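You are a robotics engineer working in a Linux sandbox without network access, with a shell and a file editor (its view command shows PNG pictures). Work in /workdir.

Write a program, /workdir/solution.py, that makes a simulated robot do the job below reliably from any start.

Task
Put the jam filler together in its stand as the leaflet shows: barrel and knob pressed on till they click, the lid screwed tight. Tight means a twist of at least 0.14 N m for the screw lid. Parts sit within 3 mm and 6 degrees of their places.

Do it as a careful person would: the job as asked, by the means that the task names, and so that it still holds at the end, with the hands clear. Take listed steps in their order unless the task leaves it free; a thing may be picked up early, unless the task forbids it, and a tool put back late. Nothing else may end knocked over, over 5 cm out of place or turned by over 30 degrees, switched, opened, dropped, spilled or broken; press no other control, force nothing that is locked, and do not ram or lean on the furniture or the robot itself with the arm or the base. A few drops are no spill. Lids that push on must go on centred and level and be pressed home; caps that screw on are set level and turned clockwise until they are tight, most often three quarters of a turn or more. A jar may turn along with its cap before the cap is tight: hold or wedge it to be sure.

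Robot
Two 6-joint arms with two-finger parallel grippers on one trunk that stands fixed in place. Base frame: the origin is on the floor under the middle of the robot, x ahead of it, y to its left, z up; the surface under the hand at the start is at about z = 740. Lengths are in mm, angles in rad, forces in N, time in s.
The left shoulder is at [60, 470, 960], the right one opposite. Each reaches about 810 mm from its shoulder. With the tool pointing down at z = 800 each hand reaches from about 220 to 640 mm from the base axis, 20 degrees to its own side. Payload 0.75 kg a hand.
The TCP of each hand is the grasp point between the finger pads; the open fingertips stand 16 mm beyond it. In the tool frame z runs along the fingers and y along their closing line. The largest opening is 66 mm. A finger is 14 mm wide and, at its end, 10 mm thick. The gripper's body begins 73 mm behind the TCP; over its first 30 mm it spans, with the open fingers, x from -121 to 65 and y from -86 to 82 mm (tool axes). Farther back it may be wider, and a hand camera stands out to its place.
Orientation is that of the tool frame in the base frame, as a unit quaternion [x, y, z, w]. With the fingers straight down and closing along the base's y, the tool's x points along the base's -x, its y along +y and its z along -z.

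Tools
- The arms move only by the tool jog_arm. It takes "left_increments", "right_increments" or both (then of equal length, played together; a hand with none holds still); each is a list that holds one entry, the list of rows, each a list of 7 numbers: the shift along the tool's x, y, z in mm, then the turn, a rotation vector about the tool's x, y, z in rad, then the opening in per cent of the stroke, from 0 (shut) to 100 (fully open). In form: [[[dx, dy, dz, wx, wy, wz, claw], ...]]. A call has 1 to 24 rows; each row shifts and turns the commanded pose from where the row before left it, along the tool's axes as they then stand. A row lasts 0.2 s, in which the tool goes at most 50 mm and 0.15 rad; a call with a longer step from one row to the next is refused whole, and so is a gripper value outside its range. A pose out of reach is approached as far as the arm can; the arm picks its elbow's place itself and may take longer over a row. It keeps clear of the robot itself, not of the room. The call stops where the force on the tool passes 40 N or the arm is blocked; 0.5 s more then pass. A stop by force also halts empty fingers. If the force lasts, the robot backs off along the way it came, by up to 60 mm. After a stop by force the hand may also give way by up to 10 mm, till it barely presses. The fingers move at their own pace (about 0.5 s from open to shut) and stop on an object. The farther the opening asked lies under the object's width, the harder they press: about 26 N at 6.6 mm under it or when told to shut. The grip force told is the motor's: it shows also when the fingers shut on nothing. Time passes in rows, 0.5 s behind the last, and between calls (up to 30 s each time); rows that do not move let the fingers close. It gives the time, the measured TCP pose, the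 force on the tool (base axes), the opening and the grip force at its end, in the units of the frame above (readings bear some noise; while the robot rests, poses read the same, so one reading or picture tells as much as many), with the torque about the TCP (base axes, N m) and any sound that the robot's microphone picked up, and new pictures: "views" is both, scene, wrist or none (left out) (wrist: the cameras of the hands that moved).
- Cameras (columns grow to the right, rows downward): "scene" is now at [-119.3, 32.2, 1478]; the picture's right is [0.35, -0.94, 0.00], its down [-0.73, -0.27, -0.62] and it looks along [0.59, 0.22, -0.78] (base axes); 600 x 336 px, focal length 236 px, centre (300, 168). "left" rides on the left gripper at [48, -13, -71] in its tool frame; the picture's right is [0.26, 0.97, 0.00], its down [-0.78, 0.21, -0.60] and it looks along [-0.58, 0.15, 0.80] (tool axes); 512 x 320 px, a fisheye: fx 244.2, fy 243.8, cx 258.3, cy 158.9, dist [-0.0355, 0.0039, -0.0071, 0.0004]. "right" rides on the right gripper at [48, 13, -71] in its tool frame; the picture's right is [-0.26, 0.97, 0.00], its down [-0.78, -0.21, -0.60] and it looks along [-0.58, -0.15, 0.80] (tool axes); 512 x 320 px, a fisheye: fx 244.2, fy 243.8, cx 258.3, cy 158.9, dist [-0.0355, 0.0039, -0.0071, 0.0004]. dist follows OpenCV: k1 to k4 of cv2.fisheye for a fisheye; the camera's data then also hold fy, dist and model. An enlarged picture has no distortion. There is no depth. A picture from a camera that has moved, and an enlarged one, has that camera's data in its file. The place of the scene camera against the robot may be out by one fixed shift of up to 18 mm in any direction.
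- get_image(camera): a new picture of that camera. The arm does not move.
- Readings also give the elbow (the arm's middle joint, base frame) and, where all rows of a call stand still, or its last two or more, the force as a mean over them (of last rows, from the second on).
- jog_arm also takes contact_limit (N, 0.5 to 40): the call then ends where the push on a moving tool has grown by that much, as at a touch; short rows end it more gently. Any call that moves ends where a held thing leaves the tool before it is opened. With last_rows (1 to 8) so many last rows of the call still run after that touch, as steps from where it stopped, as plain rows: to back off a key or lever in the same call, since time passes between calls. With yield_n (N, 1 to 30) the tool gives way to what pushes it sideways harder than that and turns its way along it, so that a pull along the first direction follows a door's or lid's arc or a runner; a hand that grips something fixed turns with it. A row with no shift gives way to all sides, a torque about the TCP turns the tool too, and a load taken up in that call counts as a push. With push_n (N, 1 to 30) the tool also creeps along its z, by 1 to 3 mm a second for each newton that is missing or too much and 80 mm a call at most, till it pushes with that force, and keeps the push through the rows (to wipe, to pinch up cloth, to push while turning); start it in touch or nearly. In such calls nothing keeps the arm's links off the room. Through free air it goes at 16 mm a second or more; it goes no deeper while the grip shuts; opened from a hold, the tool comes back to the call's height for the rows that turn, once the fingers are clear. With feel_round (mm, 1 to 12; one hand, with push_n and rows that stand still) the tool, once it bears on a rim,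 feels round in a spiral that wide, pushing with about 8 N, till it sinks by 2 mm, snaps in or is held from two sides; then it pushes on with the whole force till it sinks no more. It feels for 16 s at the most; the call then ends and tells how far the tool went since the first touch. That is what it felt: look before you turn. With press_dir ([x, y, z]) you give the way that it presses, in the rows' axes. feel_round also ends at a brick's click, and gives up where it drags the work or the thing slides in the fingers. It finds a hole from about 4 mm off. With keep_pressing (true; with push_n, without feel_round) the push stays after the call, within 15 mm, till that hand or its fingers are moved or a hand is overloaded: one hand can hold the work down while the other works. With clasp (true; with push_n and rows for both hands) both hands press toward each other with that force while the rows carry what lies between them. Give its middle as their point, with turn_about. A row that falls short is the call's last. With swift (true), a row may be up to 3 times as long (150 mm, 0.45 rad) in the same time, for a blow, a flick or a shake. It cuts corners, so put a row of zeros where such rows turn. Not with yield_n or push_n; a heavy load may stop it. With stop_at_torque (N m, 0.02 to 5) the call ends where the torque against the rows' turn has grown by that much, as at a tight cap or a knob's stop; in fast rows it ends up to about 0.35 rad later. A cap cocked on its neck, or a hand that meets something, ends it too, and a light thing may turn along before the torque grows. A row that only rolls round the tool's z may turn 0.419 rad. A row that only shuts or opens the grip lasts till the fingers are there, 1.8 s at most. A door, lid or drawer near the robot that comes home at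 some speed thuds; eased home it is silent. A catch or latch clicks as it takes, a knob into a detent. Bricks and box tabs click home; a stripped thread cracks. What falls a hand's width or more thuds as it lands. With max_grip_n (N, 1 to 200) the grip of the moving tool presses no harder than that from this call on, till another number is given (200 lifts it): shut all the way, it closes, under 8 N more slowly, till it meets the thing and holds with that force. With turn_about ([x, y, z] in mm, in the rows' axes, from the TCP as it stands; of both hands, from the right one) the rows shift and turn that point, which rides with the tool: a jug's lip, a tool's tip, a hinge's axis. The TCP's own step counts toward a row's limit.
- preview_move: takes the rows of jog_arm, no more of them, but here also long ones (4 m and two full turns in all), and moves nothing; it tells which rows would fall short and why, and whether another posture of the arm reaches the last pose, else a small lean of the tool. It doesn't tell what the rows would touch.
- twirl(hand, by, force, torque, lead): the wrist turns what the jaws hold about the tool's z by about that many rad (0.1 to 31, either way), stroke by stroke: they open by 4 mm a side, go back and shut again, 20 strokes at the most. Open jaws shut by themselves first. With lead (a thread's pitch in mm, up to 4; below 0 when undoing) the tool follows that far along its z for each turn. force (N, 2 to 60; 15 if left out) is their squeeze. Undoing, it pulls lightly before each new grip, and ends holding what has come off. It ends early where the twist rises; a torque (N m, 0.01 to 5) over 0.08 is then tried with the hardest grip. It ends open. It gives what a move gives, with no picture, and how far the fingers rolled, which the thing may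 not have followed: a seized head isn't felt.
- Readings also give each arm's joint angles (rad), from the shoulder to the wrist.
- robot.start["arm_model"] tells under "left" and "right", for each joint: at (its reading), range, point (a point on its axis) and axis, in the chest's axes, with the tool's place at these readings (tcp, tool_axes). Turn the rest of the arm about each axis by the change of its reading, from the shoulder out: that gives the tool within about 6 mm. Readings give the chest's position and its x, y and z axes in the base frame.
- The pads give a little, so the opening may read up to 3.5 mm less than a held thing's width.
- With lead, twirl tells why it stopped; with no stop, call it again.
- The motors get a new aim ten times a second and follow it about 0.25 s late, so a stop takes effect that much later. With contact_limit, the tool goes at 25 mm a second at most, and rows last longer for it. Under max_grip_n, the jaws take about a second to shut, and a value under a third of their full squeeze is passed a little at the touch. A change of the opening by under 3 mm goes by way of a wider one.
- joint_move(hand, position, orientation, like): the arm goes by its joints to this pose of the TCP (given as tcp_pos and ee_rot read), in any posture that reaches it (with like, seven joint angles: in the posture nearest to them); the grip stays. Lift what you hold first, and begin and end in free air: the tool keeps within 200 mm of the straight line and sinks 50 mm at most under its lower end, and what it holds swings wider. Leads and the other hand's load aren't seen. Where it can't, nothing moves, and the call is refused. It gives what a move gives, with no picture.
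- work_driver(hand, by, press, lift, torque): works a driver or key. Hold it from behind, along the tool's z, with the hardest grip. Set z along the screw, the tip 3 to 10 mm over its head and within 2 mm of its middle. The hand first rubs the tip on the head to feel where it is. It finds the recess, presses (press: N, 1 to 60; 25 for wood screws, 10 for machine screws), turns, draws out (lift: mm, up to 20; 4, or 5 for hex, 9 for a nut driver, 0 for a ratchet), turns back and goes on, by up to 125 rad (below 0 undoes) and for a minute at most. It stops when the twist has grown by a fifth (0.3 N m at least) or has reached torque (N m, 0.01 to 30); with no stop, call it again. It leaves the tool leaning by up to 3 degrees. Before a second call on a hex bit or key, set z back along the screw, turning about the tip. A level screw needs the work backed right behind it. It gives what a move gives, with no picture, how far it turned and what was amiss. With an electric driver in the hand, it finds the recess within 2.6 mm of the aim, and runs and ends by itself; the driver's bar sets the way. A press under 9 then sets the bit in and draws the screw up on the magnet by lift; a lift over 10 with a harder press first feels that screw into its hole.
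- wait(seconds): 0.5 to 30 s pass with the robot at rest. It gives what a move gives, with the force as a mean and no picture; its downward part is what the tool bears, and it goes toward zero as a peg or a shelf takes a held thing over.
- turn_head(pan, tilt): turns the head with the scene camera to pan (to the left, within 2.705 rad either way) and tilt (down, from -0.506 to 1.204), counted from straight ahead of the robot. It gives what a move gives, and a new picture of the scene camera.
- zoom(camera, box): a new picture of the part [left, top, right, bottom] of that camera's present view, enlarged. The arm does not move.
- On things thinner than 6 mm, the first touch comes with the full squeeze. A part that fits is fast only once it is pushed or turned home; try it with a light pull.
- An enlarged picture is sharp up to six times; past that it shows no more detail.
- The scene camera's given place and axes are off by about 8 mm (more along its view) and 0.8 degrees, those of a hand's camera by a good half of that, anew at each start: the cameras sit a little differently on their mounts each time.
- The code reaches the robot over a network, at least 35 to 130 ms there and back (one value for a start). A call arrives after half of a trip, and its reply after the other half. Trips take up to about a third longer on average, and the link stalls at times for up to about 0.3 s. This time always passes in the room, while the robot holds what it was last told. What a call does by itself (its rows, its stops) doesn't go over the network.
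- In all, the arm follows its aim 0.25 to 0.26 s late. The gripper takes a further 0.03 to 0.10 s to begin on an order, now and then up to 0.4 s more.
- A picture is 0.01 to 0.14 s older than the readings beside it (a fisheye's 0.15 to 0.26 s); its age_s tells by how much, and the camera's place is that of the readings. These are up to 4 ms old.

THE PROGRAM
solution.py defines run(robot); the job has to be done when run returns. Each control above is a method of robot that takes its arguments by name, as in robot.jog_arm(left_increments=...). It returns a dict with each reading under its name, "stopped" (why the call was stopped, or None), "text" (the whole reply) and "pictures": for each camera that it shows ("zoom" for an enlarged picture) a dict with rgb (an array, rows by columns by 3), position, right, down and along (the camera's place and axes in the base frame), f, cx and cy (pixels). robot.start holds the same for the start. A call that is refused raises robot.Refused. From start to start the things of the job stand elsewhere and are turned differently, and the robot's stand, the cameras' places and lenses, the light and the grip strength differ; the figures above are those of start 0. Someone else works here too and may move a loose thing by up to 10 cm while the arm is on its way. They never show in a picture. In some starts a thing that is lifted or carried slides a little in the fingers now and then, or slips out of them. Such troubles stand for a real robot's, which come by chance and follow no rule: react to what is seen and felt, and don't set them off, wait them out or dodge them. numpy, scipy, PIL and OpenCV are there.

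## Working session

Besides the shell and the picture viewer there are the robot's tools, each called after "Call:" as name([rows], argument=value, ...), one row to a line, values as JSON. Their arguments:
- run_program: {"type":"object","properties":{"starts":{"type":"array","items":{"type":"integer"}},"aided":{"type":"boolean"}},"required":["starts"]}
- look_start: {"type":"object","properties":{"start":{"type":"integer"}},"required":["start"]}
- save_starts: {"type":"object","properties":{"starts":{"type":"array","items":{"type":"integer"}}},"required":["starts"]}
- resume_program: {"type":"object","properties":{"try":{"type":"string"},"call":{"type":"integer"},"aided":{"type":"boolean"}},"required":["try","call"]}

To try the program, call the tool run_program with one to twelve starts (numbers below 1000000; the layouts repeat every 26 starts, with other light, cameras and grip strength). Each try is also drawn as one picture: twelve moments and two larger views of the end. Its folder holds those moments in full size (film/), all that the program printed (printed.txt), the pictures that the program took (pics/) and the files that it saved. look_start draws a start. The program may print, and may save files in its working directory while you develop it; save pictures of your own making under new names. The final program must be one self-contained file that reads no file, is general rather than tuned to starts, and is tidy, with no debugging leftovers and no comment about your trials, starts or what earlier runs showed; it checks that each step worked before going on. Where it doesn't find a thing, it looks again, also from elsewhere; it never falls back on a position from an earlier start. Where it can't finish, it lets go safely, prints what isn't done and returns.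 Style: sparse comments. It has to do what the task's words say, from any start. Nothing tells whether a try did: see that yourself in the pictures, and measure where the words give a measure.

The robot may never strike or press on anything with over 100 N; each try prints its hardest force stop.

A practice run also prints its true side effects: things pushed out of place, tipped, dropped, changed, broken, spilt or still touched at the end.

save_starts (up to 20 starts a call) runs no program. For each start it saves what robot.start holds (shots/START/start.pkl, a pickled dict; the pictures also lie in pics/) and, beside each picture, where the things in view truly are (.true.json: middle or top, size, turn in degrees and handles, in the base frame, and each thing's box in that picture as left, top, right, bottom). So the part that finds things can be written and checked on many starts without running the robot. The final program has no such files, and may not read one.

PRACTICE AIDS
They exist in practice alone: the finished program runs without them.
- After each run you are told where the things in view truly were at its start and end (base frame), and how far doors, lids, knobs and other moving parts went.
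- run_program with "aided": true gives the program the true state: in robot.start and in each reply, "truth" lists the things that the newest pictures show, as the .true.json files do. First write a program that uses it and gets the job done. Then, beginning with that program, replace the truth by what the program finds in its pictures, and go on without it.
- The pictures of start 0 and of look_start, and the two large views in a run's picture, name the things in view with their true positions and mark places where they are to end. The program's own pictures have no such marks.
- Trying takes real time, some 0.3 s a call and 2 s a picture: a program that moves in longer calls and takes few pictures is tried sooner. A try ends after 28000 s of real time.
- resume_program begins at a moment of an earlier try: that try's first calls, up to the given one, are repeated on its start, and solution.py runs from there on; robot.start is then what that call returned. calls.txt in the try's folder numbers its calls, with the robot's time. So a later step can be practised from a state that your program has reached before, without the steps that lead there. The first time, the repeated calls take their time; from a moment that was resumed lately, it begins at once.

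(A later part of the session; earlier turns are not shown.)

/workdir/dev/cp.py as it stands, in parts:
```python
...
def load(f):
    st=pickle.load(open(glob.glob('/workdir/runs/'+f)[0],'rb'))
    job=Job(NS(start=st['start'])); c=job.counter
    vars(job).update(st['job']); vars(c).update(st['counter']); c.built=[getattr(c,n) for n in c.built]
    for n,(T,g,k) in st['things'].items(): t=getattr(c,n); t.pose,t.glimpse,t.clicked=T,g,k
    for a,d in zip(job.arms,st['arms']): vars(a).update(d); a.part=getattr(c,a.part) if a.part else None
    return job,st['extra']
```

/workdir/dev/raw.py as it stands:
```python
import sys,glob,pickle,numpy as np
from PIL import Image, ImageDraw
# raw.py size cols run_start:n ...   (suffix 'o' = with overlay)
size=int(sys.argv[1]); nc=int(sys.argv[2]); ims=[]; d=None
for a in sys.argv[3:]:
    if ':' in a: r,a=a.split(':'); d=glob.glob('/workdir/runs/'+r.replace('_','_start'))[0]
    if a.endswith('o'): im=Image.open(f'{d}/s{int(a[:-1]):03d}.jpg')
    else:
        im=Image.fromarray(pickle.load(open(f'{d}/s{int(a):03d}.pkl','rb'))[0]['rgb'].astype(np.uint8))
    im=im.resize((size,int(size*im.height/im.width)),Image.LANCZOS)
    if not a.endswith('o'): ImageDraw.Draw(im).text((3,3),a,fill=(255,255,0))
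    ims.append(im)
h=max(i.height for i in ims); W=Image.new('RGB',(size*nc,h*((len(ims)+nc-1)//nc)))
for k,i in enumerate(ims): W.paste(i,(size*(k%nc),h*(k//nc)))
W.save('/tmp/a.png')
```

Call:
run_program(starts=[104,105,106,107,108,109,110,111,112,113,114,115])

```text
start 104: the program ran to its end; ended at 751 s after 607 calls; force stops 0; side effects: none; picture: runs/034_start104/film.png
truly, at the start (base frame, mm): filler stand middle [434.0, -158.0, 782.0], turned -121.0 degrees; long nozzle middle [534.0, 315.0, 781.0], turned 104.0 degrees; piston middle [477.0, -25.0, 796.0], turned 44.0 degrees; stop collar middle [600.0, 58.0, 751.0], turned -106.0 degrees; barrel middle [338.0, 176.0, 763.0], turned 79.0 degrees; screw lid middle [389.0, 319.0, 751.0], turned 1.0 degrees; knob middle [353.0, 69.0, 751.0], turned 69.0 degrees; drying board middle [501.0, 160.0, 777.0], turned -93.0 degrees
truly, at the end (base frame, mm): filler stand middle [434.0, -158.0, 782.0], turned -121.0 degrees; long nozzle middle [423.0, -152.0, 804.0], turned -176.0 degrees; piston middle [423.0, -152.0, 901.0], turned 33.0 degrees; stop collar middle [423.0, -153.0, 931.0], turned -167.0 degrees; barrel middle [423.0, -152.0, 875.0], turned -170.0 degrees; screw lid middle [423.0, -152.0, 914.0], turned 18.0 degrees; knob middle [423.0, -152.0, 959.0], turned 47.0 degrees
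The jam filler is put together.

start 105: the program ran to its end; ended at 802 s after 584 calls; force stops 0; side effects: none; picture: runs/034_start105/film.png
truly, at the start (base frame, mm): filler stand middle [498.0, -99.0, 782.0], turned -91.0 degrees; long nozzle middle [531.0, 422.0, 781.0], turned 64.0 degrees; piston middle [409.0, 314.0, 805.0], turned -121.0 degrees; stop collar middle [374.0, 452.0, 746.0], turned 4.0 degrees; barrel middle [418.0, 155.0, 789.0], turned 10.0 degrees; screw lid middle [309.0, 190.0, 751.0], turned 38.0 degrees; knob middle [554.0, 77.0, 751.0], turned -31.0 degrees; drying board middle [440.0, 250.0, 777.0], turned -90.0 degrees; filler leaflet middle [736.0, 84.0, 873.0], turned -85.0 degrees
truly, at the end (base frame, mm): filler stand middle [498.0, -99.0, 782.0], turned -91.0 degrees; long nozzle middle [486.0, -98.0, 804.0], turned 90.0 degrees; piston middle [486.0, -98.0, 901.0], turned 155.0 degrees; stop collar middle [486.0, -99.0, 931.0], turned -42.0 degrees; barrel middle [486.0, -98.0, 875.0], turned -80.0 degrees; screw lid middle [486.0, -98.0, 914.0], turned -59.0 degrees; knob middle [486.0, -98.0, 959.0], turned -122.0 degrees
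The jam filler is put together.

start 106: the program ran to its end; ended at 625 s after 491 calls; force stops 0; side effects: none; picture: runs/034_start106/film.png
truly, at the start (base frame, mm): filler stand middle [344.0, 18.0, 782.0], turned -162.0 degrees; long nozzle middle [561.0, 303.0, 781.0], turned 37.0 degrees; piston middle [317.0, 232.0, 796.0], turned -161.0 degrees; stop collar middle [556.0, -51.0, 746.0], turned -162.0 degrees; barrel middle [558.0, 28.0, 780.0], turned 56.0 degrees; screw lid middle [306.0, 156.0, 751.0], turned -63.0 degrees; knob middle [526.0, 195.0, 760.0], turned 173.0 degrees; drying board middle [440.0, 250.0, 777.0], turned -90.0 degrees; filler leaflet middle [722.0, 106.0, 873.0], turned -91.0 degrees
truly, at the end (base frame, mm): filler stand middle [344.0, 18.0, 782.0], turned -162.0 degrees; long nozzle middle [339.0, 30.0, 804.0], turned -24.0 degrees; piston middle [339.0, 30.0, 901.0], turned 153.0 degrees; stop collar middle [339.0, 30.0, 931.0], turned -144.0 degrees; barrel middle [339.0, 30.0, 875.0], turned -5.0 degrees; screw lid middle [339.0, 30.0, 914.0], turned 4.0 degrees; knob middle [339.0, 30.0, 959.0], turned 129.0 degrees
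The jam filler is put together.

start 107: the program ran to its end; ended at 745 s after 559 calls; force stops 0; side effects: none; picture: runs/034_start107/film.png
truly, at the start (base frame, mm): filler stand middle [369.0, -191.0, 782.0], turned 169.0 degrees; long nozzle middle [314.0, 339.0, 781.0], turned 113.0 degrees; piston middle [395.0, 273.0, 805.0], turned 102.0 degrees; stop collar middle [453.0, 434.0, 754.0], turned -29.0 degrees; barrel middle [505.0, 20.0, 780.0], turned 25.0 degrees; screw lid middle [350.0, 118.0, 751.0], turned -93.0 degrees; knob middle [520.0, 108.0, 751.0], turned -161.0 degrees; drying board middle [440.0, 300.0, 777.0], turned -90.0 degrees
truly, at the end (base frame, mm): filler stand middle [369.0, -191.0, 782.0], turned 169.0 degrees; long nozzle middle [372.0, -179.0, 804.0], turned 112.0 degrees; piston middle [371.0, -180.0, 902.0], turned 41.0 degrees; stop collar middle [372.0, -179.0, 931.0], turned -24.0 degrees; barrel middle [372.0, -179.0, 875.0], turned -5.0 degrees; screw lid middle [372.0, -179.0, 914.0], turned -162.0 degrees; knob middle [372.0, -180.0, 959.0], turned 170.0 degrees; drying board middle [440.0, 300.0, 777.0], turned -90.0 degrees
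The jam filler is put together.

start 108: the program ran to its end; ended at 926 s after 334 calls; force stops 0; side effects: none; picture: runs/034_start108/film.png
truly, at the start (base frame, mm): filler stand middle [491.0, -142.0, 782.0], turned -17.0 degrees; long nozzle middle [658.0, 75.0, 781.0], turned -42.0 degrees; piston middle [346.0, 312.0, 744.0], turned 118.0 degrees; stop collar middle [557.0, 357.0, 746.0], turned 151.0 degrees; barrel middle [408.0, 130.0, 780.0], turned -111.0 degrees; screw lid middle [524.0, 47.0, 756.0], turned -93.0 degrees; knob middle [436.0, 45.0, 751.0], turned 90.0 degrees; drying board middle [540.0, 200.0, 777.0], turned -90.0 degrees
truly, at the end (base frame, mm): filler stand middle [491.0, -142.0, 782.0], turned -17.0 degrees; long nozzle middle [714.0, 217.0, 757.0], turned -13.0 degrees; piston middle [346.0, 312.0, 744.0], turned 118.0 degrees; stop collar middle [557.0, 357.0, 746.0], turned 151.0 degrees; barrel middle [408.0, 130.0, 780.0], turned -111.0 degrees; screw lid middle [524.0, 47.0, 756.0], turned -93.0 degrees; knob middle [436.0, 45.0, 751.0], turned 90.0 degrees
Stopped, as the nozzle is not where it was. Not fitted: nozzle, barrel, piston, lid, collar, knob.

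start 109: the program ran to its end; ended at 781 s after 564 calls; force stops 0; side effects: none; picture: runs/034_start109/film.png
truly, at the start (base frame, mm): filler stand middle [522.0, -222.0, 782.0], turned -113.0 degrees; long nozzle middle [496.0, 152.0, 790.0], turned 34.0 degrees; piston middle [593.0, 177.0, 796.0], turned 144.0 degrees; stop collar middle [538.0, 2.0, 746.0], turned -146.0 degrees; barrel middle [436.0, 385.0, 780.0], turned -16.0 degrees; screw lid middle [312.0, 216.0, 751.0], turned 32.0 degrees; knob middle [375.0, 129.0, 760.0], turned 140.0 degrees; drying board middle [440.0, 200.0, 777.0], turned -90.0 degrees; filler leaflet middle [745.0, 35.0, 873.0], turned -92.0 degrees
truly, at the end (base frame, mm): filler stand middle [522.0, -222.0, 782.0], turned -113.0 degrees; long nozzle middle [510.0, -217.0, 804.0], turned 111.0 degrees; piston middle [509.0, -218.0, 902.0], turned 43.0 degrees; stop collar middle [510.0, -217.0, 931.0], turned -160.0 degrees; barrel middle [510.0, -217.0, 875.0], turned -115.0 degrees; screw lid middle [510.0, -217.0, 914.0], turned -39.0 degrees; knob middle [509.0, -218.0, 959.0], turned 105.0 degrees
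The jam filler is put together.

start 110: the program ran to its end; ended at 786 s after 587 calls; force stops 1, the hardest at 40 N; side effects: none; picture: runs/034_start110/film.png
truly, at the start (base frame, mm): filler stand middle [418.0, -115.0, 782.0], turned -152.0 degrees; long nozzle middle [310.0, 131.0, 781.0], turned 8.0 degrees; piston middle [519.0, 110.0, 805.0], turned -105.0 degrees; stop collar middle [445.0, 150.0, 755.0], turned 65.0 degrees; barrel middle [471.0, 239.0, 789.0], turned -142.0 degrees; screw lid middle [449.0, 343.0, 757.0], turned 68.0 degrees; knob middle [335.0, 42.0, 751.0], turned -37.0 degrees; drying board middle [440.0, 200.0, 777.0], turned -90.0 degrees
truly, at the end (base frame, mm): filler stand middle [418.0, -115.0, 782.0], turned -152.0 degrees; long nozzle middle [412.0, -104.0, 804.0], turned -2.0 degrees; piston middle [412.0, -103.0, 901.0], turned -137.0 degrees; stop collar middle [412.0, -103.0, 931.0], turned 37.0 degrees; barrel middle [412.0, -104.0, 875.0], turned -135.0 degrees; screw lid middle [412.0, -104.0, 914.0], turned 36.0 degrees; knob middle [412.0, -103.0, 959.0], turned -48.0 degrees
The jam filler is put together.

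start 111: the program ran to its end; ended at 721 s after 565 calls; force stops 0; side effects: none; picture: runs/034_start111/film.png
truly, at the start (base frame, mm): filler stand middle [382.0, -123.0, 782.0], turned -71.0 degrees; long nozzle middle [490.0, 231.0, 790.0], turned 30.0 degrees; piston middle [342.0, 41.0, 796.0], turned -85.0 degrees; stop collar middle [466.0, 399.0, 746.0], turned -19.0 degrees; barrel middle [603.0, 155.0, 763.0], turned -87.0 degrees; screw lid middle [299.0, 156.0, 751.0], turned 92.0 degrees; knob middle [525.0, 78.0, 760.0], turned -97.0 degrees; drying board middle [440.0, 200.0, 777.0], turned -90.0 degrees
truly, at the end (base frame, mm): filler stand middle [382.0, -123.0, 782.0], turned -71.0 degrees; long nozzle middle [371.0, -127.0, 804.0], turned 38.0 degrees; piston middle [371.0, -126.0, 901.0], turned -129.0 degrees; stop collar middle [370.0, -127.0, 931.0], turned -69.0 degrees; barrel middle [371.0, -127.0, 875.0], turned -127.0 degrees; screw lid middle [371.0, -126.0, 914.0], turned -14.0 degrees; knob middle [371.0, -126.0, 959.0], turned -152.0 degrees
The jam filler is put together.

start 112: the program ran to its end; ended at 896 s after 686 calls; force stops 0; side effects: none; picture: runs/034_start112/film.png
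truly, at the start (base frame, mm): filler stand middle [514.0, -247.0, 782.0], turned 127.0 degrees; long nozzle middle [502.0, 180.0, 790.0], turned 32.0 degrees; piston middle [610.0, 27.0, 766.0], turned -62.0 degrees; stop collar middle [339.0, 79.0, 753.0], turned -119.0 degrees; barrel middle [302.0, 210.0, 780.0], turned 16.0 degrees; screw lid middle [420.0, 322.0, 751.0], turned -24.0 degrees; knob middle [349.0, -121.0, 751.0], turned 106.0 degrees; drying board middle [440.0, 150.0, 777.0], turned -90.0 degrees
truly, at the end (base frame, mm): filler stand middle [514.0, -247.0, 782.0], turned 127.0 degrees; long nozzle middle [524.0, -240.0, 804.0], turned -87.0 degrees; piston middle [523.0, -240.0, 901.0], turned 28.0 degrees; stop collar middle [523.0, -240.0, 931.0], turned 98.0 degrees; barrel middle [524.0, -240.0, 875.0], turned -82.0 degrees; screw lid middle [524.0, -240.0, 914.0], turned -61.0 degrees; knob middle [523.0, -240.0, 959.0], turned 135.0 degrees
The jam filler is put together.

start 113: the program ran to its end; ended at 640 s after 505 calls; force stops 0; side effects: none; picture: runs/034_start113/film.png
truly, at the start (base frame, mm): filler stand middle [487.0, -129.0, 782.0], turned -100.0 degrees; long nozzle middle [565.0, 253.0, 781.0], turned 149.0 degrees; piston middle [583.0, 140.0, 796.0], turned -153.0 degrees; stop collar middle [408.0, 82.0, 755.0], turned 165.0 degrees; barrel middle [308.0, 235.0, 780.0], turned -115.0 degrees; screw lid middle [300.0, 122.0, 751.0], turned 78.0 degrees; knob middle [383.0, 25.0, 751.0], turned 19.0 degrees; drying board middle [440.0, 200.0, 777.0], turned -90.0 degrees; filler leaflet middle [737.0, 68.0, 873.0], turned -86.0 degrees
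truly, at the end (base frame, mm): filler stand middle [487.0, -130.0, 782.0], turned -100.0 degrees; long nozzle middle [474.0, -128.0, 804.0], turned 85.0 degrees; piston middle [473.0, -128.0, 902.0], turned 114.0 degrees; stop collar middle [474.0, -128.0, 931.0], turned 147.0 degrees; barrel middle [474.0, -128.0, 875.0], turned -178.0 degrees; screw lid middle [474.0, -128.0, 914.0], turned -36.0 degrees; knob middle [473.0, -128.0, 959.0], turned 9.0 degrees
The jam filler is put together.

start 114: the program ran to its end; ended at 775 s after 611 calls; force stops 0; side effects: none; picture: runs/034_start114/film.png
truly, at the start (base frame, mm): filler stand middle [495.0, -201.0, 782.0], turned 97.0 degrees; long nozzle middle [312.0, 196.0, 781.0], turned -64.0 degrees; piston middle [496.0, -22.0, 796.0], turned 100.0 degrees; stop collar middle [474.0, 347.0, 746.0], turned -50.0 degrees; barrel middle [310.0, 90.0, 780.0], turned 156.0 degrees; screw lid middle [473.0, 182.0, 760.0], turned -107.0 degrees; knob middle [569.0, 187.0, 751.0], turned 129.0 degrees; drying board middle [440.0, 150.0, 777.0], turned -90.0 degrees
truly, at the end (base frame, mm): filler stand middle [495.0, -201.0, 782.0], turned 97.0 degrees; long nozzle middle [507.0, -199.0, 804.0], turned 176.0 degrees; piston middle [507.0, -200.0, 901.0], turned 67.0 degrees; stop collar middle [507.0, -200.0, 931.0], turned -106.0 degrees; barrel middle [507.0, -199.0, 875.0], turned 106.0 degrees; screw lid middle [507.0, -199.0, 914.0], turned 88.0 degrees; knob middle [507.0, -200.0, 959.0], turned 142.0 degrees
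The jam filler is put together.

start 115: the program ran to its end; ended at 661 s after 530 calls; force stops 0; side effects: none; picture: runs/034_start115/film.png
truly, at the start (base frame, mm): filler stand middle [396.0, -151.0, 782.0], turned -18.0 degrees; long nozzle middle [562.0, 194.0, 781.0], turned 28.0 degrees; piston middle [297.0, 81.0, 796.0], turned -98.0 degrees; stop collar middle [513.0, -232.0, 746.0], turned -62.0 degrees; barrel middle [584.0, 71.0, 780.0], turned 84.0 degrees; screw lid middle [295.0, 161.0, 751.0], turned -55.0 degrees; knob middle [509.0, -21.0, 751.0], turned -57.0 degrees; drying board middle [440.0, 150.0, 777.0], turned -90.0 degrees; filler leaflet middle [730.0, 10.0, 873.0], turned -89.0 degrees
truly, at the end (base frame, mm): filler stand middle [396.0, -151.0, 782.0], turned -18.0 degrees; long nozzle middle [391.0, -163.0, 804.0], turned 17.0 degrees; piston middle [391.0, -163.0, 901.0], turned -141.0 degrees; stop collar middle [391.0, -163.0, 931.0], turned -42.0 degrees; barrel middle [391.0, -163.0, 875.0], turned -7.0 degrees; screw lid middle [391.0, -163.0, 914.0], turned -78.0 degrees; knob middle [391.0, -163.0, 959.0], turned -23.0 degrees
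The jam filler is put together.
```

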